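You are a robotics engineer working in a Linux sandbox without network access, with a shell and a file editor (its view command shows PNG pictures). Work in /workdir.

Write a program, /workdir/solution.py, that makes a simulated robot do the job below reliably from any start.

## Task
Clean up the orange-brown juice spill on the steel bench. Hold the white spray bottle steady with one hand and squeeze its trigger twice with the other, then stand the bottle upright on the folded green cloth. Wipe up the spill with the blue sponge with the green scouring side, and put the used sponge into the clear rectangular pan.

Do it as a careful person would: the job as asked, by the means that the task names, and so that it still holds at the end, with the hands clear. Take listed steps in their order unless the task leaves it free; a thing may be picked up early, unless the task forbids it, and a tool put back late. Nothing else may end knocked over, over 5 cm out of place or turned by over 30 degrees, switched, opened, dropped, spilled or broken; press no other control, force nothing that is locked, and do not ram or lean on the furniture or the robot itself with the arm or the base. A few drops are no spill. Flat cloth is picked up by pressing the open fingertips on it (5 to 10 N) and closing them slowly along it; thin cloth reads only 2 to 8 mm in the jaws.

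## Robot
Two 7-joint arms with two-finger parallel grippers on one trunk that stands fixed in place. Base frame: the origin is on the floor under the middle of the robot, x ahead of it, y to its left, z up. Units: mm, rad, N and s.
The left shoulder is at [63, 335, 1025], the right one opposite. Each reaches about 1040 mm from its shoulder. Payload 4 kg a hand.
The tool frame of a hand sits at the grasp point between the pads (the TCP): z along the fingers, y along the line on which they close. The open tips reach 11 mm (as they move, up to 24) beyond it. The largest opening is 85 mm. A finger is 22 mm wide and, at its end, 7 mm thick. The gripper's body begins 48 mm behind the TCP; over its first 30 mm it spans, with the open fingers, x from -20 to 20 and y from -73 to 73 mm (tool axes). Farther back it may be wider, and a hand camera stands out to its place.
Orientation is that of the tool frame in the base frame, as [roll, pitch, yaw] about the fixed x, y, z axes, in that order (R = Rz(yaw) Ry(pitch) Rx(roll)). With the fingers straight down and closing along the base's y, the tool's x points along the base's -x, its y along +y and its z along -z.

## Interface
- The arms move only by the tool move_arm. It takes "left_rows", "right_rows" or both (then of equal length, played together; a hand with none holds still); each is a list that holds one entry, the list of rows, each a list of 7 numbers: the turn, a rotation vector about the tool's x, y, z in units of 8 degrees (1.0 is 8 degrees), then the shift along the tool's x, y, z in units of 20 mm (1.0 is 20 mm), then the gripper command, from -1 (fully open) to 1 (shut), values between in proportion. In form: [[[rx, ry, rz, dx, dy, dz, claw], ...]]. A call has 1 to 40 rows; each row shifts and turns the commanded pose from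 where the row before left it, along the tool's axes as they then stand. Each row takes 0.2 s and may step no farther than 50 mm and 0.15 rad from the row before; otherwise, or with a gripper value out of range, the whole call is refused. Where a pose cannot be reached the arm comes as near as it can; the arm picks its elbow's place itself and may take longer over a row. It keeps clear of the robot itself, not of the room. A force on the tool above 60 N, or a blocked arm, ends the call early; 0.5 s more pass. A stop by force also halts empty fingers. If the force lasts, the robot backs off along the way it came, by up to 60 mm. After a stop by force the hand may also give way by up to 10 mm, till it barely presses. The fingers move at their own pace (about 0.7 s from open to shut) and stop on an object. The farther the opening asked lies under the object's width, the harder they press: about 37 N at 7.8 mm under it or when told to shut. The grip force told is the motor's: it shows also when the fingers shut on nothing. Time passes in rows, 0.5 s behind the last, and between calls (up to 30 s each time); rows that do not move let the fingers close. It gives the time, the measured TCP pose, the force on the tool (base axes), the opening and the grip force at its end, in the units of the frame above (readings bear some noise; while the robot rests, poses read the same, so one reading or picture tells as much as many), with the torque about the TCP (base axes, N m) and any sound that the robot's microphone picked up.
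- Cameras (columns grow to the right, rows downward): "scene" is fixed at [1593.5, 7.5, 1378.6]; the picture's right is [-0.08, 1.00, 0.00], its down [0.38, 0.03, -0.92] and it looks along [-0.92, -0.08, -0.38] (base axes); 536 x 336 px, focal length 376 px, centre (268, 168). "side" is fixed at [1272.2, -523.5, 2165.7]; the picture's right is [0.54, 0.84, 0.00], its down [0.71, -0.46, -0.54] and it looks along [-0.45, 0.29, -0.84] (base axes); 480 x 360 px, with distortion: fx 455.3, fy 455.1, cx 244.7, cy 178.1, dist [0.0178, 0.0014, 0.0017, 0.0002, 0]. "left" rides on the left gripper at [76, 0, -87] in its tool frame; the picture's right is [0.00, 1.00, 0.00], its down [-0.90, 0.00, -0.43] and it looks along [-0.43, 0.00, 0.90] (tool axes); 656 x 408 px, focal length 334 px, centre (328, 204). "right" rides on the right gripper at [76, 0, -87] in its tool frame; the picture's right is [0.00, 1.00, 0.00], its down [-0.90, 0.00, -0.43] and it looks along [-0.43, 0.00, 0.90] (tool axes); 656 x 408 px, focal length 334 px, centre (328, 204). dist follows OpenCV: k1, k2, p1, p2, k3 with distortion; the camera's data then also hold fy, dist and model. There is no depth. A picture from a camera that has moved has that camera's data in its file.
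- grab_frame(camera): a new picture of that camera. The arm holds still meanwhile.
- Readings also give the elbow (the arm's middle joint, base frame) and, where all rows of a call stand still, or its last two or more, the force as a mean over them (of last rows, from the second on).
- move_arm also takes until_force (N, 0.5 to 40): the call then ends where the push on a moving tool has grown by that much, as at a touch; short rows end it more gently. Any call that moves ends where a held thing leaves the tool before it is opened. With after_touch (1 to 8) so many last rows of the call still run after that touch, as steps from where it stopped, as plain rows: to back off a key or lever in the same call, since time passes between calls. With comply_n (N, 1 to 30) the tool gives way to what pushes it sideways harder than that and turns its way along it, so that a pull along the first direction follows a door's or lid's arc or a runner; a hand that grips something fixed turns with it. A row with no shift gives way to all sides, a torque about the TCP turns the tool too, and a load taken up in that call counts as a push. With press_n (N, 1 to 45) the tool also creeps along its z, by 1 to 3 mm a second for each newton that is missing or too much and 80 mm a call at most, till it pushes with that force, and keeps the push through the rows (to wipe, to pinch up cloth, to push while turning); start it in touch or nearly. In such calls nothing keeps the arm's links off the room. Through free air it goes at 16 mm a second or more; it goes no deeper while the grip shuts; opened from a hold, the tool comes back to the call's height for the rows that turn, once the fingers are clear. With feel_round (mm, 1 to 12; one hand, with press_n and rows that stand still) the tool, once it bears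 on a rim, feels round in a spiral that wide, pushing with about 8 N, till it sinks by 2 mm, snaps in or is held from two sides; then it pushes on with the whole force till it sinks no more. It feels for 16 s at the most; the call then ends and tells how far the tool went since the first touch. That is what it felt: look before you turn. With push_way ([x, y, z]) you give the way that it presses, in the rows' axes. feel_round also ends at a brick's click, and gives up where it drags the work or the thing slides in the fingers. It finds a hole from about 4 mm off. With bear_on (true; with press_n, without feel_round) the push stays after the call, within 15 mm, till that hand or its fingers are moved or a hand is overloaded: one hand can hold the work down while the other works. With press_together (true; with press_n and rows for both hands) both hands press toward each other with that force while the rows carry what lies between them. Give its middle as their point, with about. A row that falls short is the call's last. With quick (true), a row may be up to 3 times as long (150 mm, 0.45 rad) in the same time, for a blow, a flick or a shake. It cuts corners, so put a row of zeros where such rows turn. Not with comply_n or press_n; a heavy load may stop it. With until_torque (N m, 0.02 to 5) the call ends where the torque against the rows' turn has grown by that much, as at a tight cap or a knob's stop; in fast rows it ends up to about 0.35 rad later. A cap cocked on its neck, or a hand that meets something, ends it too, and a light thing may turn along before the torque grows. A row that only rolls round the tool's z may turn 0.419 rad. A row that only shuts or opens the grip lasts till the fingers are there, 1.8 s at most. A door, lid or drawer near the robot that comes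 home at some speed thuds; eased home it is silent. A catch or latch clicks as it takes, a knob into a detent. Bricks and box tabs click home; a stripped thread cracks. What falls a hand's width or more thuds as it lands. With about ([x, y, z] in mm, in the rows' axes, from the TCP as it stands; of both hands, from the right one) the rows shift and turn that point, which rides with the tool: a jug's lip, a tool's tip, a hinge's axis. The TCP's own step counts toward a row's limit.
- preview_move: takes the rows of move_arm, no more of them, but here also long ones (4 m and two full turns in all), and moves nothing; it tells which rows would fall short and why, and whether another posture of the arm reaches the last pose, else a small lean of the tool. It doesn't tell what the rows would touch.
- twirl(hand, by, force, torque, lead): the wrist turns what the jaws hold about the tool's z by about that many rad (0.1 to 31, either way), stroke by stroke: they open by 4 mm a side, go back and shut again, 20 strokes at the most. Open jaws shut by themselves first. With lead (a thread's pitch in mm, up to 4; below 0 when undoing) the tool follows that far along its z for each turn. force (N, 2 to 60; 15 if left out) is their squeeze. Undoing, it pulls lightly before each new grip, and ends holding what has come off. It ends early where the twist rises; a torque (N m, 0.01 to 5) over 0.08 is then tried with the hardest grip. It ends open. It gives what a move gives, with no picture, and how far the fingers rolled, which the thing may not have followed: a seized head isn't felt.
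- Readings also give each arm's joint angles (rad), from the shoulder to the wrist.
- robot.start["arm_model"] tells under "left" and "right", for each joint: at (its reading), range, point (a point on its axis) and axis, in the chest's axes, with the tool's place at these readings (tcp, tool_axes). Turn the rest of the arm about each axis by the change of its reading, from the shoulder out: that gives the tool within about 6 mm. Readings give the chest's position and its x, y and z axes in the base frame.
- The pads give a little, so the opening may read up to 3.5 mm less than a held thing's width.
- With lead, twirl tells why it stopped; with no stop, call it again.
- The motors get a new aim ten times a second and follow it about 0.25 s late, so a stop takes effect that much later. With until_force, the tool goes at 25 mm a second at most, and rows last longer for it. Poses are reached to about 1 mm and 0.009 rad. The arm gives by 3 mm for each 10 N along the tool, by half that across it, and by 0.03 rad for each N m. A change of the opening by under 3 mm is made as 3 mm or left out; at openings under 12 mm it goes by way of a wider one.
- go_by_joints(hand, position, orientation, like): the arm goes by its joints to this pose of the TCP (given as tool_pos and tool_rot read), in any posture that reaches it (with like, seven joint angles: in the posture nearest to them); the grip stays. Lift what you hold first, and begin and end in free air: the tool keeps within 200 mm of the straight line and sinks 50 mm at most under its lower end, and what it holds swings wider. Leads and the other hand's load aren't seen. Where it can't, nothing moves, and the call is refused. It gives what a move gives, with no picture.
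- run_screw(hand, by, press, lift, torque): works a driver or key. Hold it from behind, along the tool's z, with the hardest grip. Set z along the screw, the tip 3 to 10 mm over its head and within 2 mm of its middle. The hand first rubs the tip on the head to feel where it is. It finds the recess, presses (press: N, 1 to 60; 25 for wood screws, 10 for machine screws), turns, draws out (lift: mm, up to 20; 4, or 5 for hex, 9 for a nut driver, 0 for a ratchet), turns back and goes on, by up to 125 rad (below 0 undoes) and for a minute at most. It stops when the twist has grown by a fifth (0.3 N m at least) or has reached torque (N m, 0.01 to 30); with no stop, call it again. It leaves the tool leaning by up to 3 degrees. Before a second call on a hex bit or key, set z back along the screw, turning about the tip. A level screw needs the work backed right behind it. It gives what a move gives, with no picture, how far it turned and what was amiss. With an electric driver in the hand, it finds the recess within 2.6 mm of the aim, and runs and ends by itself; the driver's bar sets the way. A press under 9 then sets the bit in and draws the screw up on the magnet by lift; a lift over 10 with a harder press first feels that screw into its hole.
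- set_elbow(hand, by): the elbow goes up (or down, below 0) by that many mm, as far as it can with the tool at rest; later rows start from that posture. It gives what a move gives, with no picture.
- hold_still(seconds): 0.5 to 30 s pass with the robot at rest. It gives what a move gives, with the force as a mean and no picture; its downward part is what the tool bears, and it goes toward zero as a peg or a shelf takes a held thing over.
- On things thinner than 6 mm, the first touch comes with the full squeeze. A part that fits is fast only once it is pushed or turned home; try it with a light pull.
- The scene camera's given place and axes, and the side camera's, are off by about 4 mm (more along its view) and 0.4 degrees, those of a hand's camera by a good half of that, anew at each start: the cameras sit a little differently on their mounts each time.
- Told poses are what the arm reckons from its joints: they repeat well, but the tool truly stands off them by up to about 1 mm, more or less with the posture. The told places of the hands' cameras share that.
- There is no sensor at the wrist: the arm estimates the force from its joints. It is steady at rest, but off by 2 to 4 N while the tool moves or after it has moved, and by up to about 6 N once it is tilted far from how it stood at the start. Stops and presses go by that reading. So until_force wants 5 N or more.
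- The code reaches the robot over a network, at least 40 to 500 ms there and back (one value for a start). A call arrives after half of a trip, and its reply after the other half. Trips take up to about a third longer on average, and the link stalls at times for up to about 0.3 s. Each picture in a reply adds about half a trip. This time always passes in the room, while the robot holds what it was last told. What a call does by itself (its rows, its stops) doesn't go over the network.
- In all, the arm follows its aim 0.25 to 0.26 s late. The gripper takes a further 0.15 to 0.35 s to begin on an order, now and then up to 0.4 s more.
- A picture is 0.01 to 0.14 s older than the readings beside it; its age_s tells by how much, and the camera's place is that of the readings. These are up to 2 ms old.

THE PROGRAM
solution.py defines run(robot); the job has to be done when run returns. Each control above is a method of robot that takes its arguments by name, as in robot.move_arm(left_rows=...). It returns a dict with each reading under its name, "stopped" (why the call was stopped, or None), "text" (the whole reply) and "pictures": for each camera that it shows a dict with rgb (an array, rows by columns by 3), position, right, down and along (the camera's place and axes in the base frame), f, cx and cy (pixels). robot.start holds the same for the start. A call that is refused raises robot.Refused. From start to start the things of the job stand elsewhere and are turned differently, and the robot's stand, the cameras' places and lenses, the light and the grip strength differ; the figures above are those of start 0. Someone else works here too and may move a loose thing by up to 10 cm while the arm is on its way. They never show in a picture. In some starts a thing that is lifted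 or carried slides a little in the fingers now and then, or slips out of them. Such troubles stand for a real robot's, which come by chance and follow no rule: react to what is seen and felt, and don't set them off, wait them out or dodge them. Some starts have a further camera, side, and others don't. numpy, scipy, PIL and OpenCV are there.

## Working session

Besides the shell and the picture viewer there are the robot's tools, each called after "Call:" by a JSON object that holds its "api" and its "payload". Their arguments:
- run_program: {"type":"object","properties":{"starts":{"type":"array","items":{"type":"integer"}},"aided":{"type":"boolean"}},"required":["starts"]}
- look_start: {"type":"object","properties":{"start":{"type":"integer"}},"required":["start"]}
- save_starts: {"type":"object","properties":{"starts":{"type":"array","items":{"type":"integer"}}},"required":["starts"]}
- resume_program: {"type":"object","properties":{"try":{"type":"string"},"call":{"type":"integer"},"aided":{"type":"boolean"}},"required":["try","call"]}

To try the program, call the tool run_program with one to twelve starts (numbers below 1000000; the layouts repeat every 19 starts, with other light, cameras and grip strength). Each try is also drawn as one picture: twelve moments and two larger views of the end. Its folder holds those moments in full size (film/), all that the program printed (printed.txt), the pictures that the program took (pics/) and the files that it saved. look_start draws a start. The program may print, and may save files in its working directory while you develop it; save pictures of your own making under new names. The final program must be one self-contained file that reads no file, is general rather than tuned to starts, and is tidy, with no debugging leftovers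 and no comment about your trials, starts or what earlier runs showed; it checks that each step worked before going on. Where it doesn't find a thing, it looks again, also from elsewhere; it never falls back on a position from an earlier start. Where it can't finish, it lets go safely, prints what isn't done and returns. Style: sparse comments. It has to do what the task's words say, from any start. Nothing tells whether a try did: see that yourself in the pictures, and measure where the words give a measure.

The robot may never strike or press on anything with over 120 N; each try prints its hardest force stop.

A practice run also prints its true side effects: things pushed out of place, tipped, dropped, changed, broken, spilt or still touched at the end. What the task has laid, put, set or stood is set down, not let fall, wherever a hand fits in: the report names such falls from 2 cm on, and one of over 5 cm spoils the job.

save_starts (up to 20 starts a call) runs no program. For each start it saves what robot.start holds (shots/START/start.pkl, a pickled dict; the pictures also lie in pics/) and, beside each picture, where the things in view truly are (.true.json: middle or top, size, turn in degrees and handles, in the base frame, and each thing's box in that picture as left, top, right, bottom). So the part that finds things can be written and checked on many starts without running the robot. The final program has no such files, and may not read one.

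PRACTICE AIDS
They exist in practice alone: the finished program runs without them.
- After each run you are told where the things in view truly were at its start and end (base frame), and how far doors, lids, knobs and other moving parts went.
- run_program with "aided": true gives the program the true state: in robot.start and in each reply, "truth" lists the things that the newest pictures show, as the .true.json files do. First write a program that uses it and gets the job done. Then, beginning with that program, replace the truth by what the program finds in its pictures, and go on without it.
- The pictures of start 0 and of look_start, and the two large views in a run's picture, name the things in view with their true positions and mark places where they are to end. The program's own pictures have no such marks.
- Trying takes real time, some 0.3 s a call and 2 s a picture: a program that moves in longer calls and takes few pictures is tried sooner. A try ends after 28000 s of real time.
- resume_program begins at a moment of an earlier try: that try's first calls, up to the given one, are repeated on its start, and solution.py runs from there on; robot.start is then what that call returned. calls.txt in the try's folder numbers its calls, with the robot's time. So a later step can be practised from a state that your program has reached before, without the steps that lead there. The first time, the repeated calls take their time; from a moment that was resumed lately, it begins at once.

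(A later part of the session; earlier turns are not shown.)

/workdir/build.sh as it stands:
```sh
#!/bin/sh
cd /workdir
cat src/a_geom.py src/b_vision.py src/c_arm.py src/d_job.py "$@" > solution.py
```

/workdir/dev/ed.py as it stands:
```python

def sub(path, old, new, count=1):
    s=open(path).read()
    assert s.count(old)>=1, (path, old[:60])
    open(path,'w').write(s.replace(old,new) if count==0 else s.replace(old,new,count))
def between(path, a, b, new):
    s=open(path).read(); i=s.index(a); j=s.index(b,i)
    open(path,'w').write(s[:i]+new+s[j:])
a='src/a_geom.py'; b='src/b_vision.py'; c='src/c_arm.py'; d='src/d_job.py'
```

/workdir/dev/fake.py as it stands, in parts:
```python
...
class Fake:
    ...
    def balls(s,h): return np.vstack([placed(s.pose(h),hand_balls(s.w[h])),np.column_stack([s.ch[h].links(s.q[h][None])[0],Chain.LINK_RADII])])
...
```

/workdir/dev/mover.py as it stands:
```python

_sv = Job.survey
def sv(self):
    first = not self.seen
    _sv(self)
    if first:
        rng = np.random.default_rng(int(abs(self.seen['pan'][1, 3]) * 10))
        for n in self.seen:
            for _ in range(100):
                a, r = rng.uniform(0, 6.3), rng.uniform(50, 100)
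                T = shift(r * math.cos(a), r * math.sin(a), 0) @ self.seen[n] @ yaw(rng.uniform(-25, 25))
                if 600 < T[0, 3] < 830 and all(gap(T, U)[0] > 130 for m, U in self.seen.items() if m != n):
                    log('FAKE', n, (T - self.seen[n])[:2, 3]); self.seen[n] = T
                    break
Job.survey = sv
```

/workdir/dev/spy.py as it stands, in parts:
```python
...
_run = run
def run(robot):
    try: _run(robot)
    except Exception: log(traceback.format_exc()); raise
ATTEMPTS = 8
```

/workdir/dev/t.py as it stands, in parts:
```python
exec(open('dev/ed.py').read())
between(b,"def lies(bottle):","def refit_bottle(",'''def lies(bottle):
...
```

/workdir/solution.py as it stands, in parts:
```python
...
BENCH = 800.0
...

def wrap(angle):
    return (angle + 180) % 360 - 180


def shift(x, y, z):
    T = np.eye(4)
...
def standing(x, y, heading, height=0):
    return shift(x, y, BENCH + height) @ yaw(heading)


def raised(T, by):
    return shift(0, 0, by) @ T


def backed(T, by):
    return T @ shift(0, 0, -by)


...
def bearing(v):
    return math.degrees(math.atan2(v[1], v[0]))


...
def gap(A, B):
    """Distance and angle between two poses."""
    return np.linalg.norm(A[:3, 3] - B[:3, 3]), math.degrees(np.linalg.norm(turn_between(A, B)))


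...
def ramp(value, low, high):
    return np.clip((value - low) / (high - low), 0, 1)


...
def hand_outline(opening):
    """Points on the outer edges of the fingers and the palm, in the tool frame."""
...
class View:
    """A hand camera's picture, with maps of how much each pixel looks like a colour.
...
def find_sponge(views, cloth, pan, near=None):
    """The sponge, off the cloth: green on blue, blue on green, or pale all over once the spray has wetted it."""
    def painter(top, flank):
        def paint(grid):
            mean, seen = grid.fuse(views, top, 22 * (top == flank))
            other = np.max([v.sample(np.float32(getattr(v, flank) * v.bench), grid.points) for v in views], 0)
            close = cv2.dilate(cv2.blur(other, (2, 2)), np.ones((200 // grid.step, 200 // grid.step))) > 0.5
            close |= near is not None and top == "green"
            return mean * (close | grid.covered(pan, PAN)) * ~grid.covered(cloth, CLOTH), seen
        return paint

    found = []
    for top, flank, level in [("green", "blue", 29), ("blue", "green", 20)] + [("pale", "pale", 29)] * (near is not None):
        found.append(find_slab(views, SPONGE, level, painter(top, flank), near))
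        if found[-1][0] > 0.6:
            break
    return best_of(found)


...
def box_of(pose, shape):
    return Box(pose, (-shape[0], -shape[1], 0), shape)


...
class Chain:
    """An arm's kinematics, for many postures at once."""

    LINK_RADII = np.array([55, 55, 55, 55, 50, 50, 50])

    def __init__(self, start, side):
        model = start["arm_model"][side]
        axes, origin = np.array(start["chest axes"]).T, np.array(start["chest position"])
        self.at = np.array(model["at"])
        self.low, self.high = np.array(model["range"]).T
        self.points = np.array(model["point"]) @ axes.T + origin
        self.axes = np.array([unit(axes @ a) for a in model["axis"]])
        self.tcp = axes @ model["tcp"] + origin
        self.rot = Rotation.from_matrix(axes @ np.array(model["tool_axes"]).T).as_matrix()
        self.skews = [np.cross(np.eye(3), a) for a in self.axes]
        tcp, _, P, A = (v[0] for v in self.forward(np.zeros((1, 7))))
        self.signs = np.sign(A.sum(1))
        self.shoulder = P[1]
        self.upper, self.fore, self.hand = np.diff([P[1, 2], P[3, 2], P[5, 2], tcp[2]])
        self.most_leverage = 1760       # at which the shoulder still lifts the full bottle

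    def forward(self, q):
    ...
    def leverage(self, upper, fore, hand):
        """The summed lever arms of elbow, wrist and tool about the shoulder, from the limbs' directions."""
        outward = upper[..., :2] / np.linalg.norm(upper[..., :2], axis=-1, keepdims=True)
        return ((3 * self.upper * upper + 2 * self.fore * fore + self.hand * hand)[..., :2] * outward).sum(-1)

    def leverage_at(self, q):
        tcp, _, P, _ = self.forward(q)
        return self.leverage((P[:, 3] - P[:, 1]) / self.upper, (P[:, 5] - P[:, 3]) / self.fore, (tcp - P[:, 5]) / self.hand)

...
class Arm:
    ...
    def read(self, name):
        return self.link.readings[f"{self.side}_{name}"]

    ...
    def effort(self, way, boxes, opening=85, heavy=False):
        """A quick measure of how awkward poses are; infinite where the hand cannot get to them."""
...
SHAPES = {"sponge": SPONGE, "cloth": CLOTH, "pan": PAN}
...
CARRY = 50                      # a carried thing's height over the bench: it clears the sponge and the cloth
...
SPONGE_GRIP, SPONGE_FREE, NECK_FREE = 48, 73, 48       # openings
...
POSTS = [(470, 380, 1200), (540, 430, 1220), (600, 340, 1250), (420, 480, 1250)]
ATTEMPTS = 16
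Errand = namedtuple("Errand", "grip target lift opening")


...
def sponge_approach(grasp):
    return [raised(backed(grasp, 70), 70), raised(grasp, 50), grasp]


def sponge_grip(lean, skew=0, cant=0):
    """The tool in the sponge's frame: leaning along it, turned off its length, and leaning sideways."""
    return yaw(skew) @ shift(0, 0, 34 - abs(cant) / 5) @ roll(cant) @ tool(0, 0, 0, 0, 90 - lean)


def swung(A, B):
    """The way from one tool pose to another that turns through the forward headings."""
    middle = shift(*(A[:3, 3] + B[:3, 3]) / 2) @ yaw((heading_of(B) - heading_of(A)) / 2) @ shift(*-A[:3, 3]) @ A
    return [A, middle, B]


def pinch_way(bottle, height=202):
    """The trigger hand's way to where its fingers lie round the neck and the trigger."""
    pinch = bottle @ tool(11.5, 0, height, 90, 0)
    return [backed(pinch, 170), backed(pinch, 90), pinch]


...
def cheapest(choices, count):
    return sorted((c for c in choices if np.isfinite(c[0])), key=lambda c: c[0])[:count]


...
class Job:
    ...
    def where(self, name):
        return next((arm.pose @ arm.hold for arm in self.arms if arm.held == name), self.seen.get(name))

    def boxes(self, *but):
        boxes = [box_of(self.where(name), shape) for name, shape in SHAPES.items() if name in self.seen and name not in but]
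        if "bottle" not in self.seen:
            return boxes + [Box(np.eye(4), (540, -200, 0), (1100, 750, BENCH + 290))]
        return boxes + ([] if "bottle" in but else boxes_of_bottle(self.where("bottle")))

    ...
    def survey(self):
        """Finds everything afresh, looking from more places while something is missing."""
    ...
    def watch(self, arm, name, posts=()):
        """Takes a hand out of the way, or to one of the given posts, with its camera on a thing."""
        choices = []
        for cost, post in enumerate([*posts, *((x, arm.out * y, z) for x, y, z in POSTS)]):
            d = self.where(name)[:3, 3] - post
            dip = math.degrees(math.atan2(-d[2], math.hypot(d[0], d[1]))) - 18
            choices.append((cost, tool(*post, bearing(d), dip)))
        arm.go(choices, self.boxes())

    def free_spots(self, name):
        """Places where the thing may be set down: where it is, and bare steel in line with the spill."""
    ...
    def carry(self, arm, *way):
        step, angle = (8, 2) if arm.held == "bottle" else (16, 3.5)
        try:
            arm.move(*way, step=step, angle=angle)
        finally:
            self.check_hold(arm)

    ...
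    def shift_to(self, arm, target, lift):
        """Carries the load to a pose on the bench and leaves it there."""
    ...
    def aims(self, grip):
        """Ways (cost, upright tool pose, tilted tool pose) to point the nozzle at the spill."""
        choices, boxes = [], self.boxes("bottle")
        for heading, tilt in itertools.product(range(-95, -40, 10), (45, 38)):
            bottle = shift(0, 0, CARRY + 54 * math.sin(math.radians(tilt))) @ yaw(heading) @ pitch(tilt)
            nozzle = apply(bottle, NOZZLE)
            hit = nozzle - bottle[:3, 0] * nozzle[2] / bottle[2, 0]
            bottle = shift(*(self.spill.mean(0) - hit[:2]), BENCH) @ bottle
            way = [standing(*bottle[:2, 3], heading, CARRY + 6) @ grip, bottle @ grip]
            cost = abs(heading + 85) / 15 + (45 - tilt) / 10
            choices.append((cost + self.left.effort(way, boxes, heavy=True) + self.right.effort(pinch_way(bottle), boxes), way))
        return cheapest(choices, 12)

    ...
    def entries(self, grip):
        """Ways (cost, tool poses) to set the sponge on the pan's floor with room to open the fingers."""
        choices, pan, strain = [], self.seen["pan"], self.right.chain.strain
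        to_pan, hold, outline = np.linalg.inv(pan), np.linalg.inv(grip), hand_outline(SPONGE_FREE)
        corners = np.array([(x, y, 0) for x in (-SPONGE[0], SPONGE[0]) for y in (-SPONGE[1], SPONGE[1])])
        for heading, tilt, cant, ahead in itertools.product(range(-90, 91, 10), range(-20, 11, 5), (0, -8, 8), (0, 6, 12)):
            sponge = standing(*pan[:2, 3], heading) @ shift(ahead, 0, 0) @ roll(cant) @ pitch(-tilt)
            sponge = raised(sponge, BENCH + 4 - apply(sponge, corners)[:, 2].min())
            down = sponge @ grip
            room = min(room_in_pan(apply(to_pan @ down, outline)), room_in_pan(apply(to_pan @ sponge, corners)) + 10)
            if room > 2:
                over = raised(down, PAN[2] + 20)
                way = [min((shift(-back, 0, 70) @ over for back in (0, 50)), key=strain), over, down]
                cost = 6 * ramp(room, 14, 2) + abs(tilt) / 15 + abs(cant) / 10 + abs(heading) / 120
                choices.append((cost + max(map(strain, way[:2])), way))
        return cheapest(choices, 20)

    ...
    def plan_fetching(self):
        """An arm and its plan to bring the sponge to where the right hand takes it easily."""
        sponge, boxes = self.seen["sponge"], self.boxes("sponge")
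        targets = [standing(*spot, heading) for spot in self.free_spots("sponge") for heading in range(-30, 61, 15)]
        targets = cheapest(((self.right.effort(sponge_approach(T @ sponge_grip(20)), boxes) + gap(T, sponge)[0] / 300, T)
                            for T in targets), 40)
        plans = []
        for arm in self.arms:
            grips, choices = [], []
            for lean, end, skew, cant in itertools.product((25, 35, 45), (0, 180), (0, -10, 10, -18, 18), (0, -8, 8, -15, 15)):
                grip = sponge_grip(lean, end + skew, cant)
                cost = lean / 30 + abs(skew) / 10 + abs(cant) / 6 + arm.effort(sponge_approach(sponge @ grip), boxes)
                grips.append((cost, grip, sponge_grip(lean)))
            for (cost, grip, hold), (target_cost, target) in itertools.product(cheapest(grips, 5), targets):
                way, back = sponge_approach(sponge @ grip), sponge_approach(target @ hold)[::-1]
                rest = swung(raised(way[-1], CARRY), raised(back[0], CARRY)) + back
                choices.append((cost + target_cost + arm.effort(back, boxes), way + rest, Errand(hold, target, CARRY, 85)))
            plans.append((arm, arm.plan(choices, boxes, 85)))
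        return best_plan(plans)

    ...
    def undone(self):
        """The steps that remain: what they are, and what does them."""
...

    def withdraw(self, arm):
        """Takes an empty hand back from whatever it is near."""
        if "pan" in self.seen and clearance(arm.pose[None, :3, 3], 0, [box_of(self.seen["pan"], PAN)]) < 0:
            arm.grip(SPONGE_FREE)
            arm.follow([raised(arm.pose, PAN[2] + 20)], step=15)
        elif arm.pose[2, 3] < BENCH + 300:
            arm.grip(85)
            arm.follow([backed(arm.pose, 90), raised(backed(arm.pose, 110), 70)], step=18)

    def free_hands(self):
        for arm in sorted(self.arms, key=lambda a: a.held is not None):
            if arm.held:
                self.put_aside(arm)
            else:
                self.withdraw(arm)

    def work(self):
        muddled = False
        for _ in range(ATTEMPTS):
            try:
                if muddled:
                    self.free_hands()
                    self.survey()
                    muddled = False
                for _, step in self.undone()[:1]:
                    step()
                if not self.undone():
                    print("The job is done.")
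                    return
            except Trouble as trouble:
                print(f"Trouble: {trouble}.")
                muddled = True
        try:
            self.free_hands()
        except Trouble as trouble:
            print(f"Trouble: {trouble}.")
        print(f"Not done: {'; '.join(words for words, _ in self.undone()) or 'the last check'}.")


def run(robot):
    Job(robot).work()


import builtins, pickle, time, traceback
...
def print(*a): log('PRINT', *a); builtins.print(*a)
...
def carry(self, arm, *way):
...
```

View /workdir/runs/031_start53/film.png

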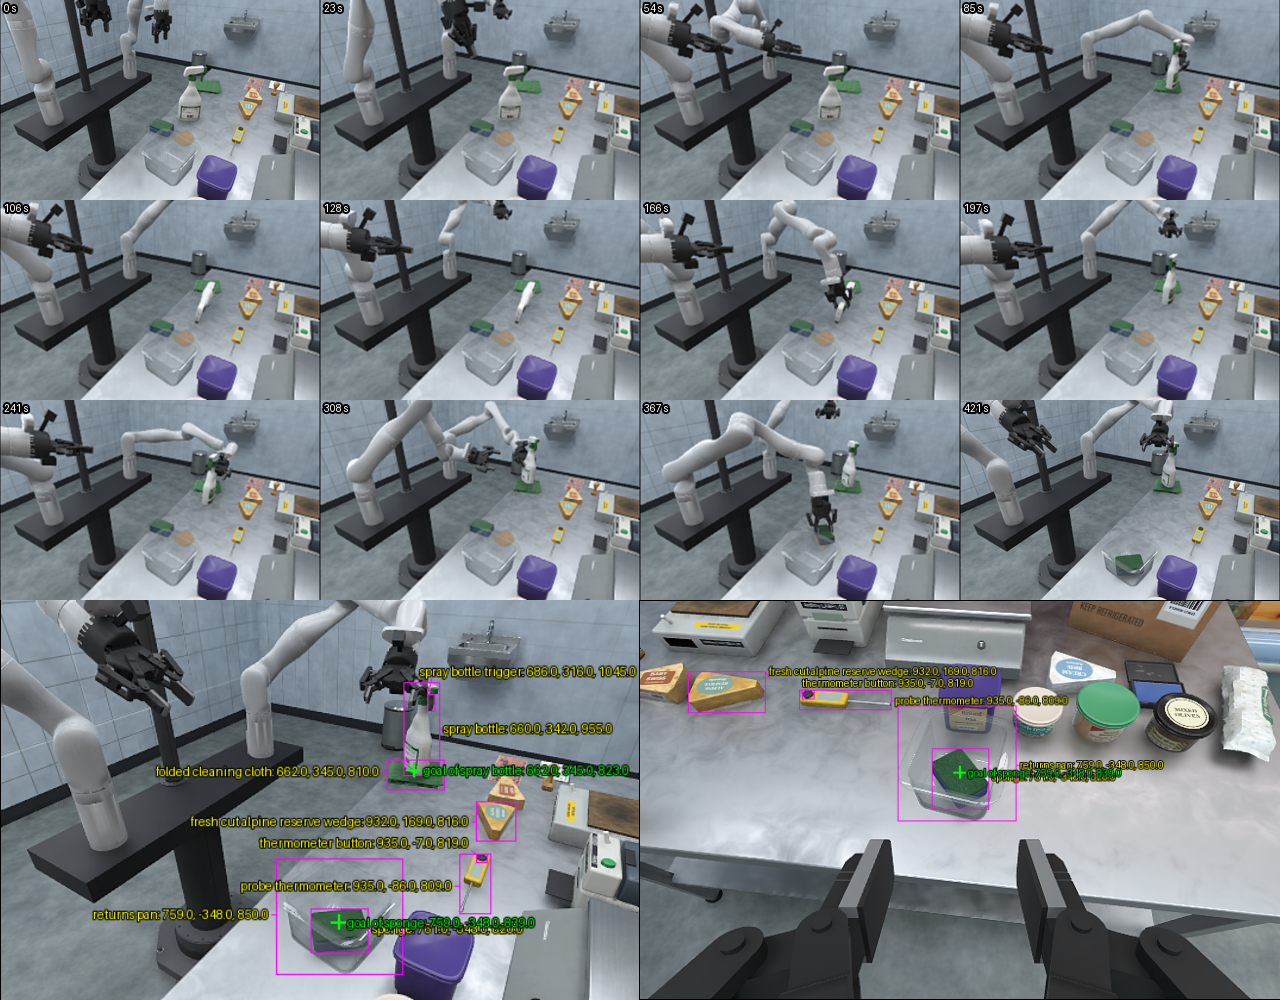

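```bash
cd /workdir && cp -r src /tmp/src_before_tidy && ./build.sh && awk 'length>120 {print FILENAME":"FNR": "$0}' src/*.py; python3 - <<'E'
import ast,re,collections
s=open('solution.py').read(); t=ast.parse(s)
names=collections.Counter(re.findall(r'[A-Za-z_]\w*',s))
defs=[]
for n in ast.walk(t):
    if isinstance(n,(ast.FunctionDef,ast.ClassDef)): defs.append(n.name)
for n in t.body:
    if isinstance(n,ast.Assign):
        for x in ast.walk(n.targets[0]):
            if isinstance(x,ast.Name): defs.append(x.id)
print('unused',[x for x in defs if names[x]<2])
for f in ast.walk(t):
    if isinstance(f,ast.FunctionDef):
        st={x.id for x in ast.walk(f) if isinstance(x,ast.Name) and isinstance(x.ctx,ast.Store)}|{a.arg for a in f.args.args}
        ld={x.id for x in ast.walk(f) if isinstance(x,ast.Name) and isinstance(x.ctx,ast.Load)}
        u=st-ld-{'_'}
        if u: print(f.name,u)
at=set(re.findall(r'self\.(\w+)',s)); print([a for a in at if len(re.findall(r'\b'+a+r'\b',s))<2])
E
```

```text
src/b_vision.py:272:     for top, flank, level in [("green", "blue", 29), ("blue", "green", 20)] + [("pale", "pale", 29)] * (near is not None):
src/c_arm.py:107:         return self.leverage((P[:, 3] - P[:, 1]) / self.upper, (P[:, 5] - P[:, 3]) / self.fore, (tcp - P[:, 5]) / self.hand)
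src/c_arm.py:119:         return 2 * (ramp(stretch, 0.93, 0.99) + ramp(stretch, 0.5, 0.36) + ramp(spare, 100, 0)) + 3 * ramp(bend, 1.45, 1.9)
src/c_arm.py:268:                 spare = self.chain.most_leverage - self.chain.leverage_at(path.reshape(-1, 7)).reshape(len(q), -1)[:, 1:].max(1)
src/d_job.py:96:         boxes = [box_of(self.where(name), shape) for name, shape in SHAPES.items() if name in self.seen and name not in but]
src/d_job.py:110:                 views.append(View(picture, np.vstack([arm.balls(), other]), np.vstack([other, *blinds]), self.offsets[arm]))
src/d_job.py:252:         """Ways (cost, tool poses) for the load to a tool pose; the bottle had better go round the sponge than over it."""
src/d_job.py:352:             choices.append((cost + self.left.effort(way, boxes, heavy=True) + self.right.effort(pinch_way(bottle), boxes), way))
src/d_job.py:511:             self.watch(self.right, "cloth", [(x - 150, y - 330, 1220), (x - 200, y - 400, 1220), (500, min(y - 450, 0), 1200)])
src/d_job.py:565:         for heading, tilt, cant, ahead in itertools.product(range(-90, 91, 10), range(-20, 11, 5), (0, -8, 8), (0, 6, 12)):
src/d_job.py:596:         targets = cheapest(((self.right.effort(sponge_approach(T @ sponge_grip(20)), boxes) + gap(T, sponge)[0] / 300, T)
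src/d_job.py:601:             for lean, end, skew, cant in itertools.product((25, 35, 45), (0, 180), (0, -10, 10, -18, 18), (0, -8, 8, -15, 15)):
src/d_job.py:608:                 choices.append((cost + target_cost + arm.effort(back, boxes), way + rest, Errand(hold, target, CARRY, 85)))
src/d_job.py:734:             way = swung(level @ grip, raised(target @ grip, level[2, 3] - BENCH)) + [target @ grip, backed(target @ grip, 80)]
src/d_job.py:735:             choices.append((gap(thing, target)[0] / 200 + abs(turned) / 60 + arm.effort(way[2:], self.boxes(name)), way, target))
unused ['wrap', 'run']
entries {'hold'}
[]
```

```bash
cd /workdir && grep -n "wrap(" dev/spy.py dev/fake.py dev/drop*.py dev/mover.py | head -3; python3 - <<'E'
exec(open('dev/ed.py').read())
sub(a,'''def wrap(angle):
    return (angle + 180) % 360 - 180


''','')
sub(b,'''    found = []
    for top, flank, level in [("green", "blue", 29), ("blue", "green", 20)] + [("pale", "pale", 29)] * (near is not None):
''','''    found, looks = [], [("green", "blue", 29), ("blue", "green", 20)]
    if near is not None:
        looks.append(("pale", "pale", 29))
    for top, flank, level in looks:
''')
sub(c,'''        return self.leverage((P[:, 3] - P[:, 1]) / self.upper, (P[:, 5] - P[:, 3]) / self.fore, (tcp - P[:, 5]) / self.hand)
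''','''        shoulder, elbow, wrist = P[:, 1], P[:, 3], P[:, 5]
        return self.leverage((elbow - shoulder) / self.upper, (wrist - elbow) / self.fore, (tcp - wrist) / self.hand)
''')
sub(c,'''        return 2 * (ramp(stretch, 0.93, 0.99) + ramp(stretch, 0.5, 0.36) + ramp(spare, 100, 0)) + 3 * ramp(bend, 1.45, 1.9)
''','''        reach = ramp(stretch, 0.93, 0.99) + ramp(stretch, 0.5, 0.36)
        return 2 * reach + 2 * ramp(spare, 100, 0) + 3 * ramp(bend, 1.45, 1.9)
''')
sub(c,'''                spare = self.chain.most_leverage - self.chain.leverage_at(path.reshape(-1, 7)).reshape(len(q), -1)[:, 1:].max(1)
''','''                leverage = self.chain.leverage_at(path.reshape(-1, 7)).reshape(len(q), -1)
                spare = Chain.MOST_LEVERAGE - leverage[:, 1:].max(1)
''')
sub(c,'''        self.most_leverage = 1760       # at which the shoulder still lifts the full bottle
''','')
sub(c,'''    LINK_RADII = np.array([55, 55, 55, 55, 50, 50, 50])
''','''    LINK_RADII = np.array([55, 55, 55, 55, 50, 50, 50])
    MOST_LEVERAGE = 1760        # at which the shoulder still lifts the full bottle
''')
sub(c,'self.most_leverage','self.MOST_LEVERAGE')
sub(d,'''        boxes = [box_of(self.where(name), shape) for name, shape in SHAPES.items() if name in self.seen and name not in but]
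''','''        boxes = [box_of(self.where(name), SHAPES[name]) for name in SHAPES if name in self.seen and name not in but]
''')
sub(d,'''                views.append(View(picture, np.vstack([arm.balls(), other]), np.vstack([other, *blinds]), self.offsets[arm]))
''','''                hands = np.vstack([arm.balls(), other])
                views.append(View(picture, hands, np.vstack([other, *blinds]), self.offsets[arm]))
''')
sub(d,'"""Ways (cost, tool poses) for the load to a tool pose; the bottle had better go round the sponge than over it."""','"""Ways (cost, tool poses) for the load to a tool pose; the bottle goes round the sponge where it can."""')
sub(d,'''            cost = abs(heading + 85) / 15 + (45 - tilt) / 10
            choices.append((cost + self.left.effort(way, boxes, heavy=True) + self.right.effort(pinch_way(bottle), boxes), way))
''','''            effort = self.left.effort(way, boxes, heavy=True) + self.right.effort(pinch_way(bottle), boxes)
            choices.append((abs(heading + 85) / 15 + (45 - tilt) / 10 + effort, way))
''')
sub(d,'''            self.watch(self.right, "cloth", [(x - 150, y - 330, 1220), (x - 200, y - 400, 1220), (500, min(y - 450, 0), 1200)])
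''','''            posts = [(x - 150, y - 330, 1220), (x - 200, y - 400, 1220), (500, min(y - 450, 0), 1200)]
            self.watch(self.right, "cloth", posts)
''')
sub(d,'''        to_pan, hold, outline = np.linalg.inv(pan), np.linalg.inv(grip), hand_outline(SPONGE_FREE)
''','''        to_pan, outline = np.linalg.inv(pan), hand_outline(SPONGE_FREE)
''')
sub(d,'''        for heading, tilt, cant, ahead in itertools.product(range(-90, 91, 10), range(-20, 11, 5), (0, -8, 8), (0, 6, 12)):
''','''        styles = itertools.product(range(-90, 91, 10), range(-20, 11, 5), (0, -8, 8), (0, 6, 12))
        for heading, tilt, cant, ahead in styles:
''')
between(d,'        targets = cheapest(((self.right.effort(sponge_approach(T @ sponge_grip(20))','            plans.append((arm, arm.plan(choices, boxes, 85)))',
'''        efforts = [self.right.effort(sponge_approach(T @ sponge_grip(20)), boxes) for T in targets]
        targets = cheapest([(effort + gap(T, sponge)[0] / 300, T) for effort, T in zip(efforts, targets)], 40)
        styles = list(itertools.product((25, 35, 45), (0, 180), (0, -10, 10, -18, 18), (0, -8, 8, -15, 15)))
        plans = []
        for arm in self.arms:
            grips, choices = [], []
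            for lean, end, skew, cant in styles:
                grip = sponge_grip(lean, end + skew, cant)
                cost = lean / 30 + abs(skew) / 10 + abs(cant) / 6 + arm.effort(sponge_approach(sponge @ grip), boxes)
                grips.append((cost, grip, sponge_grip(lean)))
            for (cost, grip, hold), (target_cost, target) in itertools.product(cheapest(grips, 5), targets):
                way, back = sponge_approach(sponge @ grip), sponge_approach(target @ hold)[::-1]
                way += swung(raised(way[-1], CARRY), raised(back[0], CARRY)) + back
                choices.append((cost + target_cost + arm.effort(back, boxes), way, Errand(hold, target, CARRY, 85)))
''')
between(d,'''        choices = []
        for spot, turned in itertools.product(self.free_spots(name)[1:]''','    def withdraw',
'''        choices, height = [], level[2, 3] - BENCH
        for spot, turned in itertools.product(self.free_spots(name)[1:], range(-90, 91, 15)):
            target = standing(*spot, bearing(thing[:3, 0]) + turned)
            leaving = [target @ grip, backed(target @ grip, 80)]
            cost = gap(thing, target)[0] / 200 + abs(turned) / 60
            way = swung(level @ grip, raised(target @ grip, height)) + leaving
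            choices.append((cost + arm.effort(way[2:], self.boxes(name)), way, target))
        plan = arm.plan(choices, self.boxes(name, "pan"), here=True, heavy=name == "bottle")
        self.carry(arm, level @ grip)
        self.shift_to(arm, plan.note if plan else raised(level, -height), height)

''')
between(d,'    def work(self):','def run(robot):',
'''    def work(self):
        muddled = False
        for _ in range(ATTEMPTS):
            try:
                if muddled:
                    self.free_hands()
                    self.survey()
                    muddled = False
                for _, step in self.undone()[:1]:
                    step()
                if not self.undone():
                    print("The job is done.")
                    return
            except FAULTS as fault:
                print(f"Trouble: {fault}.")
                muddled = True
        self.give_up()

    def give_up(self):
        for _ in range(3):
            with contextlib.suppress(*FAULTS):
                self.free_hands()
                break
        print(f"Not done: {'; '.join(words for words, _ in self.undone()) or 'the last check'}.")


''')
sub(d,'ATTEMPTS = 16\n','ATTEMPTS = 16\nFAULTS = (Trouble, ArithmeticError, ValueError, cv2.error)\n')
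E
./build.sh; awk 'length>120 {print FILENAME":"FNR": "$0}' src/*.py; grep -n "most_leverage" -r src dev/*.py; timeout 500 python3 dev/fake.py $(seq 0 18) > /tmp/f2.txt 2>&1; tail -1 /tmp/f2.txt; grep -o "s[-0-9.]*; [t0-9.SLIDE]*" /tmp/f2.txt | tr '\n' ' '; grep -n "#" solution.py
```

```text
19 of 19
s1.2;  s1.3;  s-; t1.2 s4.4;  s-; t2.8 s4.4;  s-; t6.1 s4.1;  s-; t4.8 s2.8;  s-; t7.6 s3.1;  s-; t1.5 s0.7;  s-; t2.5 s4.7;  s-; t9.5 s4.7;  s-; t13.2SLIDE s2.9;  s2.8;  s-; t5.1 s3.4;  s5.9;  s1.4;  s4.0;  s-; t5.3 s0.7;  s-; t5.1 s1.1;  s-; t0.9 s0.9;  19:# ---------------------------------------------------------------- geometry
121:# ---------------------------------------------------------------- the things
123:# Each thing's frame lies in the middle of its underside; the bottle's x points along its nozzle.
124:SPONGE = (48, 33, 32)           # half length, half width, height
128:PAN_BANDS = [(100, (79.5, 73, 30), 10, 0.65), (1, (62.5, 55.5, 20), 8, 0.35)]      # level, outline, half width, share
182:# Edges of an open finger's pad in the tool frame, with y counted from the pad's face.
214:# ---------------------------------------------------------------- seeing
644:# ---------------------------------------------------------------- the arms
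690:    MOST_LEVERAGE = 1760        # at which the shoulder still lifts the full bottle
813:        self.held = self.hold = self.width = None       # what it holds, its pose in the tool frame, its width
991:# ---------------------------------------------------------------- the job
995:CARRY = 50                      # a carried thing's height over the bench: it clears the sponge and the cloth
996:SKIM = 6                        # drawn by its neck, the bottle tips unless the hand bears most of its weight
999:SPONGE_GRIP, SPONGE_FREE, NECK_FREE = 48, 73, 48       # openings
1073:        self.body_grips = [(0, self.left, BEHIND), (3, self.left, STEEP), (4, self.right, BEHIND),      # with ranks
1076:        self.views, self.bottle_views = [], []      # of the last survey; of the bottle where it now stands
1079:    # ------------------------------------------------------------ where things are
1153:            if "bottle" in found and lies(found["bottle"]):       # it may hide things until it stands again
1204:    # ------------------------------------------------------------ handling
1330:    # ------------------------------------------------------------ the bottle
1529:    # ------------------------------------------------------------ the sponge
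1693:    # ------------------------------------------------------------ the whole
```

Call:
{"api": "run_program", "payload": {"starts": [103,104,105,106,107,108,109,110,111,112]}}

```text
start 103: the program ran to its end; ended at 270 s after 125 calls; force stops 0; side effects: none; picture: runs/032_start103/film.png
truly, at the start (base frame, mm): spray bottle middle [586.0, 164.0, 935.0], turned 174.0 degrees; spray bottle trigger middle [622.0, 160.0, 1025.0], turned to -0.0 degrees (shut 0.0, open 20.0); folded cleaning cloth middle [684.0, 352.0, 810.0], turned 89.0 degrees; sponge middle [757.0, -74.0, 816.0]; returns pan middle [643.0, -420.0, 850.0], turned -72.0 degrees
truly, at the end (base frame, mm): spray bottle middle [684.0, 349.0, 955.0], turned 136.0 degrees; spray bottle trigger middle [710.0, 323.0, 1045.0], turned to -0.0 degrees (shut 0.0, open 20.0); folded cleaning cloth middle [684.0, 352.0, 810.0], turned 89.0 degrees; sponge middle [646.0, -422.0, 820.0]; returns pan middle [643.0, -420.0, 850.0], turned -72.0 degrees; thermometer button middle [885.0, -57.0, 819.0], slid to -0.0 (shut 0.0, open 3.0)
truly, parts that move: spray bottle trigger turns from 0 (shut) to 20 (open) degrees: -0 at the start, -0 to 20 on the way, -0 at the end; thermometer button slides from 0 (shut) to 3 (open) mm: -0 at the start, -0 to -0 on the way, -0 at the end; sealer switch turns from -22 (shut) to 22 (open) degrees: -22 at the start, -22 to -22 on the way, -22 at the end; printer switch turns from -22 (shut) to 22 (open) degrees: -22 at the start, -22 to -22 on the way, -22 at the end; print button slides from 0 (shut) to 3 (open) mm: -0 at the start, -0 to -0 on the way, -0 at the end; printer lid turns from 0 (shut) to 80 (open) degrees: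 -0 at the start, -0 to -0 on the way, -0 at the end; deli scale tare button slides from 0 (shut) to 2 (open) mm: -0 at the start, -0 to -0 on the way, -0 at the end
The job is done.

start 104: the program ran to its end; ended at 271 s after 121 calls; force stops 0; side effects: none; picture: runs/032_start104/film.png
truly, at the start (base frame, mm): spray bottle middle [590.0, 172.0, 935.0], turned -159.0 degrees; spray bottle trigger middle [624.0, 185.0, 1025.0], turned to -0.0 degrees (shut 0.0, open 20.0); folded cleaning cloth middle [657.0, 541.0, 810.0], turned 53.0 degrees; sponge middle [621.0, -8.0, 816.0]; returns pan middle [650.0, -383.0, 850.0], turned -108.0 degrees
truly, at the end (base frame, mm): spray bottle middle [658.0, 541.0, 955.0], turned 150.0 degrees; spray bottle trigger middle [690.0, 522.0, 1045.0], turned to -0.0 degrees (shut 0.0, open 20.0); folded cleaning cloth middle [657.0, 541.0, 810.0], turned 53.0 degrees; sponge middle [654.0, -386.0, 820.0]; returns pan middle [650.0, -384.0, 850.0], turned -108.0 degrees; thermometer button middle [885.0, -7.0, 819.0], slid to -0.0 (shut 0.0, open 3.0)
truly, parts that move: spray bottle trigger turns from 0 (shut) to 20 (open) degrees: -0 at the start, -0 to 20 on the way, -0 at the end; thermometer button slides from 0 (shut) to 3 (open) mm: -0 at the start, -0 to -0 on the way, -0 at the end; printer switch turns from -22 (shut) to 22 (open) degrees: -22 at the start, -22 to -22 on the way, -22 at the end; sealer switch turns from -22 (shut) to 22 (open) degrees: -22 at the start, -22 to -22 on the way, -22 at the end; deli scale tare button slides from 0 (shut) to 2 (open) mm: -0 at the start, -0 to -0 on the way, -0 at the end; print button slides from 0 (shut) to 3 (open) mm: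 -0 at the start, -0 to -0 on the way, -0 at the end
The job is done.

start 105: the program ran to its end; ended at 304 s after 148 calls; force stops 0; side effects: none; picture: runs/032_start105/film.png
truly, at the start (base frame, mm): spray bottle middle [905.0, -2.0, 935.0], turned -113.0 degrees; spray bottle trigger middle [919.0, 32.0, 1025.0], turned to -0.0 degrees (shut 0.0, open 20.0); folded cleaning cloth middle [735.0, 324.0, 810.0], turned -89.0 degrees; sponge middle [709.0, 83.0, 816.0]; returns pan middle [731.0, -378.0, 850.0], turned 118.0 degrees
truly, at the end (base frame, mm): spray bottle middle [735.0, 321.0, 955.0], turned 135.0 degrees; spray bottle trigger middle [761.0, 295.0, 1045.0], turned to -0.0 degrees (shut 0.0, open 20.0); folded cleaning cloth middle [735.0, 324.0, 810.0], turned -89.0 degrees; sponge middle [736.0, -378.0, 820.0]; returns pan middle [731.0, -378.0, 850.0], turned 118.0 degrees
truly, parts that move: spray bottle trigger turns from 0 (shut) to 20 (open) degrees: -0 at the start, -0 to 20 on the way, -0 at the end; thermometer button slides from 0 (shut) to 3 (open) mm: -0 at the start, -0 to -0 on the way, -0 at the end; print button slides from 0 (shut) to 3 (open) mm: -0 at the start, -0 to -0 on the way, -0 at the end; deli scale tare button slides from 0 (shut) to 2 (open) mm: -0 at the start, -0 to -0 on the way, -0 at the end; printer switch turns from -22 (shut) to 22 (open) degrees: -22 at the start, -22 to -22 on the way, -22 at the end; printer lid turns from 0 (shut) to 80 (open) degrees: -0 at the start, -0 to -0 on the way, -0 at the end; sealer switch turns from -22 (shut) to 22 (open) degrees: -22 at the start, -22 to -22 on the way, -22 at the end
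Trouble: the bottle has slid in the hand.
The job is done.

start 106: the program ran to its end; ended at 205 s after 98 calls; force stops 0; side effects: none; picture: runs/032_start106/film.png
truly, at the start (base frame, mm): spray bottle middle [624.0, 105.0, 935.0], turned 123.0 degrees; spray bottle trigger middle [645.0, 74.0, 1025.0], turned to -0.0 degrees (shut 0.0, open 20.0); folded cleaning cloth middle [667.0, 572.0, 810.0], turned -161.0 degrees; sponge middle [770.0, 5.0, 816.0]; returns pan middle [720.0, -409.0, 850.0], turned 91.0 degrees
truly, at the end (base frame, mm): spray bottle middle [672.0, 567.0, 955.0], turned 135.0 degrees; spray bottle trigger middle [698.0, 541.0, 1045.0], turned to -0.0 degrees (shut 0.0, open 20.0); folded cleaning cloth middle [667.0, 572.0, 810.0], turned -161.0 degrees; sponge middle [725.0, -396.0, 820.0]; returns pan middle [720.0, -409.0, 850.0], turned 91.0 degrees; thermometer button middle [885.0, -7.0, 819.0], slid to -0.0 (shut 0.0, open 3.0); probe thermometer middle [885.0, -86.0, 809.0], turned -90.0 degrees
truly, parts that move: spray bottle trigger turns from 0 (shut) to 20 (open) degrees: -0 at the start, -0 to 20 on the way, -0 at the end; sealer switch turns from -22 (shut) to 22 (open) degrees: -22 at the start, -22 to -22 on the way, -22 at the end; thermometer button slides from 0 (shut) to 3 (open) mm: -0 at the start, -0 to -0 on the way, -0 at the end; printer switch turns from -22 (shut) to 22 (open) degrees: -22 at the start, -22 to -22 on the way, -22 at the end; print button slides from 0 (shut) to 3 (open) mm: -0 at the start, -0 to -0 on the way, -0 at the end; printer lid turns from 0 (shut) to 80 (open) degrees: -0 at the start, -0 to -0 on the way, -0 at the end; deli scale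 tare button slides from 0 (shut) to 2 (open) mm: -0 at the start, -0 to -0 on the way, -0 at the end
The job is done.

start 107: the program ran to its end; ended at 431 s after 194 calls; force stops 0; side effects: none; picture: runs/032_start107/film.png
truly, at the start (base frame, mm): spray bottle middle [727.0, 185.0, 935.0], turned -64.0 degrees; spray bottle trigger middle [711.0, 218.0, 1025.0], turned to -0.0 degrees (shut 0.0, open 20.0); folded cleaning cloth middle [739.0, 473.0, 810.0], turned -22.0 degrees; sponge middle [755.0, 51.0, 816.0]; returns pan middle [653.0, -509.0, 850.0], turned -107.0 degrees
truly, at the end (base frame, mm): spray bottle middle [741.0, 471.0, 955.0], turned 136.0 degrees; spray bottle trigger middle [767.0, 445.0, 1045.0], turned to -0.0 degrees (shut 0.0, open 20.0); folded cleaning cloth middle [739.0, 473.0, 810.0], turned -22.0 degrees; sponge middle [656.0, -506.0, 820.0]; returns pan middle [653.0, -509.0, 850.0], turned -107.0 degrees
truly, parts that move: spray bottle trigger turns from 0 (shut) to 20 (open) degrees: -0 at the start, -0 to 20 on the way, -0 at the end; thermometer button slides from 0 (shut) to 3 (open) mm: -0 at the start, -0 to -0 on the way, -0 at the end; sealer switch turns from -22 (shut) to 22 (open) degrees: -22 at the start, -22 to -22 on the way, -22 at the end; printer switch turns from -22 (shut) to 22 (open) degrees: -22 at the start, -22 to -22 on the way, -22 at the end; print button slides from 0 (shut) to 3 (open) mm: -0 at the start, -0 to -0 on the way, -0 at the end; deli scale tare button slides from 0 (shut) to 2 (open) mm: -0 at the start, -0 to -0 on the way, -0 at the end
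Trouble: the bottle has slid in the hand.
Taking it again: the bottle has slid in the hand.
Taking it again: the bottle has slid in the hand.
The job is done.

start 108: the program ran to its end; ended at 212 s after 103 calls; force stops 0; side effects: none; picture: runs/032_start108/film.png
truly, at the start (base frame, mm): spray bottle middle [683.0, 76.0, 935.0], turned 161.0 degrees; spray bottle trigger middle [718.0, 64.0, 1025.0], turned to -0.0 degrees (shut 0.0, open 20.0); folded cleaning cloth middle [712.0, 431.0, 810.0], turned -9.0 degrees; sponge middle [626.0, -132.0, 816.0]; returns pan middle [663.0, -397.0, 850.0], turned 25.0 degrees
truly, at the end (base frame, mm): spray bottle middle [718.0, 424.0, 955.0], turned 137.0 degrees; spray bottle trigger middle [745.0, 399.0, 1045.0], turned to -0.0 degrees (shut 0.0, open 20.0); folded cleaning cloth middle [712.0, 431.0, 810.0], turned -9.0 degrees; sponge middle [666.0, -399.0, 820.0]; returns pan middle [663.0, -397.0, 850.0], turned 25.0 degrees
truly, parts that move: spray bottle trigger turns from 0 (shut) to 20 (open) degrees: -0 at the start, -0 to 20 on the way, -0 at the end; thermometer button slides from 0 (shut) to 3 (open) mm: -0 at the start, -0 to -0 on the way, -0 at the end; sealer switch turns from -22 (shut) to 22 (open) degrees: -22 at the start, -22 to -22 on the way, -22 at the end; printer switch turns from -22 (shut) to 22 (open) degrees: -22 at the start, -22 to -22 on the way, -22 at the end; deli scale tare button slides from 0 (shut) to 2 (open) mm: -0 at the start, -0 to -0 on the way, -0 at the end; print button slides from 0 (shut) to 3 (open) mm: -0 at the start, -0 to -0 on the way, -0 at the end
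The job is done.

start 109: the program ran to its end; ended at 278 s after 121 calls; force stops 0; side effects: none; picture: runs/032_start109/film.png
truly, at the start (base frame, mm): spray bottle middle [690.0, 60.0, 935.0], turned 122.0 degrees; spray bottle trigger middle [710.0, 29.0, 1025.0], turned to -0.0 degrees (shut 0.0, open 20.0); folded cleaning cloth middle [752.0, 441.0, 810.0], turned -166.0 degrees; sponge middle [831.0, 124.0, 816.0]; returns pan middle [719.0, -328.0, 850.0], turned 5.0 degrees
truly, at the end (base frame, mm): spray bottle middle [753.0, 431.0, 955.0], turned 137.0 degrees; spray bottle trigger middle [780.0, 406.0, 1045.0], turned to -0.0 degrees (shut 0.0, open 20.0); folded cleaning cloth middle [752.0, 441.0, 810.0], turned -165.0 degrees; sponge middle [719.0, -325.0, 820.0]; returns pan middle [718.0, -328.0, 850.0], turned 5.0 degrees
truly, parts that move: spray bottle trigger turns from 0 (shut) to 20 (open) degrees: -0 at the start, -0 to 20 on the way, -0 at the end; thermometer button slides from 0 (shut) to 3 (open) mm: -0 at the start, -0 to -0 on the way, -0 at the end; sealer switch turns from -22 (shut) to 22 (open) degrees: -22 at the start, -22 to -22 on the way, -22 at the end; printer switch turns from -22 (shut) to 22 (open) degrees: -22 at the start, -22 to -22 on the way, -22 at the end; print button slides from 0 (shut) to 3 (open) mm: -0 at the start, -0 to -0 on the way, -0 at the end; deli scale tare button slides from 0 (shut) to 2 (open) mm: -0 at the start, -0 to -0 on the way, -0 at the end
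The job is done.

start 110: the program ran to its end; ended at 234 s after 105 calls; force stops 0; side effects: none; picture: runs/032_start110/film.png
truly, at the start (base frame, mm): spray bottle middle [698.0, -25.0, 935.0], turned -148.0 degrees; spray bottle trigger middle [729.0, -5.0, 1025.0], turned to -0.0 degrees (shut 0.0, open 20.0); folded cleaning cloth middle [662.0, 345.0, 810.0], turned 107.0 degrees; sponge middle [629.0, -174.0, 816.0]; returns pan middle [759.0, -346.0, 850.0], turned -9.0 degrees
truly, at the end (base frame, mm): spray bottle middle [660.0, 343.0, 955.0], turned 135.0 degrees; spray bottle trigger middle [685.0, 317.0, 1045.0], turned to -0.0 degrees (shut 0.0, open 20.0); folded cleaning cloth middle [662.0, 345.0, 810.0], turned 107.0 degrees; sponge middle [760.0, -346.0, 820.0]; returns pan middle [759.0, -347.0, 850.0], turned -9.0 degrees; thermometer button middle [935.0, -7.0, 819.0], slid to -0.0 (shut 0.0, open 3.0); probe thermometer middle [935.0, -86.0, 809.0], turned -90.0 degrees; fresh cut alpine reserve wedge middle [932.0, 169.0, 816.0], turned 100.0 degrees
truly, parts that move: spray bottle trigger turns from 0 (shut) to 20 (open) degrees: -0 at the start, -0 to 20 on the way, -0 at the end; printer switch turns from -22 (shut) to 22 (open) degrees: -22 at the start, -22 to -22 on the way, -22 at the end; thermometer button slides from 0 (shut) to 3 (open) mm: -0 at the start, -0 to -0 on the way, -0 at the end; sealer switch turns from -22 (shut) to 22 (open) degrees: -22 at the start, -22 to -22 on the way, -22 at the end; deli scale tare button slides from 0 (shut) to 2 (open) mm: -0 at the start, -0 to -0 on the way, -0 at the end; print button slides from 0 (shut) to 3 (open) mm: -0 at the start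, -0 to -0 on the way, -0 at the end
The job is done.

start 111: the program ran to its end; ended at 253 s after 122 calls; force stops 0; side effects: none; picture: runs/032_start111/film.png
truly, at the start (base frame, mm): spray bottle middle [610.0, 162.0, 935.0], turned -22.0 degrees; spray bottle trigger middle [576.0, 175.0, 1025.0], turned to -0.0 degrees (shut 0.0, open 20.0); folded cleaning cloth middle [653.0, 515.0, 810.0], turned 22.0 degrees; sponge middle [734.0, 8.0, 816.0]; returns pan middle [672.0, -438.0, 850.0], turned 29.0 degrees
truly, at the end (base frame, mm): spray bottle middle [658.0, 515.0, 955.0], turned 135.0 degrees; spray bottle trigger middle [683.0, 489.0, 1045.0], turned to -0.0 degrees (shut 0.0, open 20.0); folded cleaning cloth middle [653.0, 515.0, 810.0], turned 22.0 degrees; sponge middle [670.0, -444.0, 820.0]; returns pan middle [671.0, -439.0, 850.0], turned 29.0 degrees; thermometer button middle [885.0, -57.0, 819.0], slid to -0.0 (shut 0.0, open 3.0); probe thermometer middle [885.0, -136.0, 809.0], turned -90.0 degrees
truly, parts that move: spray bottle trigger turns from 0 (shut) to 20 (open) degrees: -0 at the start, -0 to 20 on the way, -0 at the end; thermometer button slides from 0 (shut) to 3 (open) mm: -0 at the start, -0 to -0 on the way, -0 at the end; sealer switch turns from -22 (shut) to 22 (open) degrees: -22 at the start, -22 to -22 on the way, -22 at the end; printer switch turns from -22 (shut) to 22 (open) degrees: -22 at the start, -22 to -22 on the way, -22 at the end; print button slides from 0 (shut) to 3 (open) mm: -0 at the start, -0 to -0 on the way, -0 at the end; deli scale tare button slides from 0 (shut) to 2 (open) mm: -0 at the start, -0 to -0 on the way, -0 at the end
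The job is done.

start 112: the program ran to its end; ended at 241 s after 121 calls; force stops 0; side effects: none; picture: runs/032_start112/film.png
truly, at the start (base frame, mm): spray bottle middle [750.0, 147.0, 935.0], turned 26.0 degrees; spray bottle trigger middle [717.0, 130.0, 1025.0], turned to -0.0 degrees (shut 0.0, open 20.0); folded cleaning cloth middle [706.0, 317.0, 810.0], turned -4.0 degrees; sponge middle [863.0, -15.0, 816.0]; returns pan middle [767.0, -427.0, 850.0], turned -89.0 degrees
truly, at the end (base frame, mm): spray bottle middle [709.0, 310.0, 955.0], turned 135.0 degrees; spray bottle trigger middle [735.0, 284.0, 1045.0], turned to -0.0 degrees (shut 0.0, open 20.0); folded cleaning cloth middle [706.0, 317.0, 810.0], turned -4.0 degrees; sponge middle [769.0, -432.0, 820.0]; returns pan middle [767.0, -427.0, 850.0], turned -89.0 degrees; thermometer button middle [985.0, -7.0, 819.0], slid to -0.0 (shut 0.0, open 3.0); probe thermometer middle [985.0, -86.0, 809.0], turned -90.0 degrees
truly, parts that move: spray bottle trigger turns from 0 (shut) to 20 (open) degrees: -0 at the start, -0 to 20 on the way, -0 at the end; thermometer button slides from 0 (shut) to 3 (open) mm: -0 at the start, -0 to -0 on the way, -0 at the end; sealer switch turns from -22 (shut) to 22 (open) degrees: -22 at the start, -22 to -22 on the way, -22 at the end; print button slides from 0 (shut) to 3 (open) mm: -0 at the start, -0 to -0 on the way, -0 at the end; printer switch turns from -22 (shut) to 22 (open) degrees: -22 at the start, -22 to -22 on the way, -22 at the end; deli scale tare button slides from 0 (shut) to 2 (open) mm: -0 at the start, -0 to -0 on the way, -0 at the end; printer lid turns from 0 (shut) to 80 (open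) degrees: -0 at the start, -0 to -0 on the way, -0 at the end
The job is done.
```

```bash
cd /workdir && cp solution.py /tmp/solution_032.py && ls runs/032_start103 runs/032_start103/film; grep -n -i "click" runs/032_start103/calls.txt | head -5 | cut -c1-200; sed -n 60,66p runs/032_start103/calls.txt | cut -c1-220
```

```text
runs/032_start103:
calls.txt
film
film.png
pics
printed.txt
solution.py

runs/032_start103/film:
00_0s.png
01_23s.png
02_46s.png
03_69s.png
04_88s.png
05_104s.png
06_132s.png
07_150s.png
08_180s.png
09_213s.png
10_238s.png
11_270s.png
60 150.4 s grab_frame
61 152.8 s move_arm
62 157.1 s move_arm
63 159.3 s move_arm
64 163.5 s move_arm
65 165.8 s move_arm
66 166.9 s move_arm
```

View /workdir/runs/032_start107/film.png

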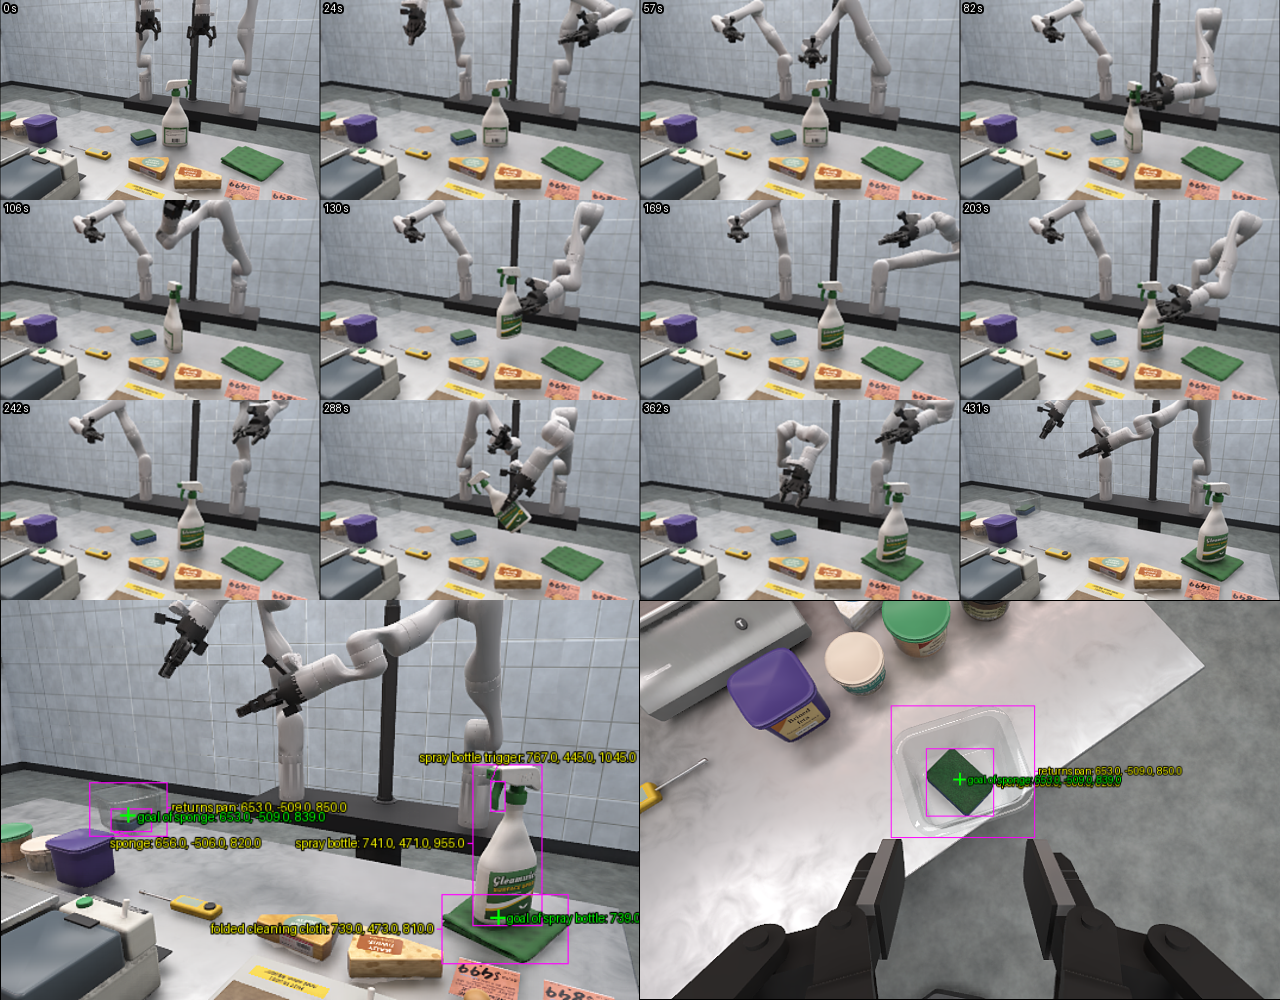

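```bash
cd /workdir && cat > dev/ends.py <<'E'
import sys,glob,cv2,numpy as np
T=[]
for d in sorted(glob.glob(f'runs/{sys.argv[1]}_start*')):
    f=sorted(glob.glob(d+'/film/*.png')); p=[cv2.resize(cv2.imread(x),(440,276),interpolation=cv2.INTER_AREA) for x in(f[0],f[-1])]
    im=np.hstack(p); cv2.putText(im,d.split('start')[1],(4,20),0,0.7,(0,0,255),2); T.append(im)
if len(T)%2: T.append(T[0]*0)
cv2.imwrite('dev/m1.png',np.vstack([np.hstack(T[i:i+2]) for i in range(0,len(T),2)]))
E
python3 dev/ends.py 032
```

```text
(no output)
```

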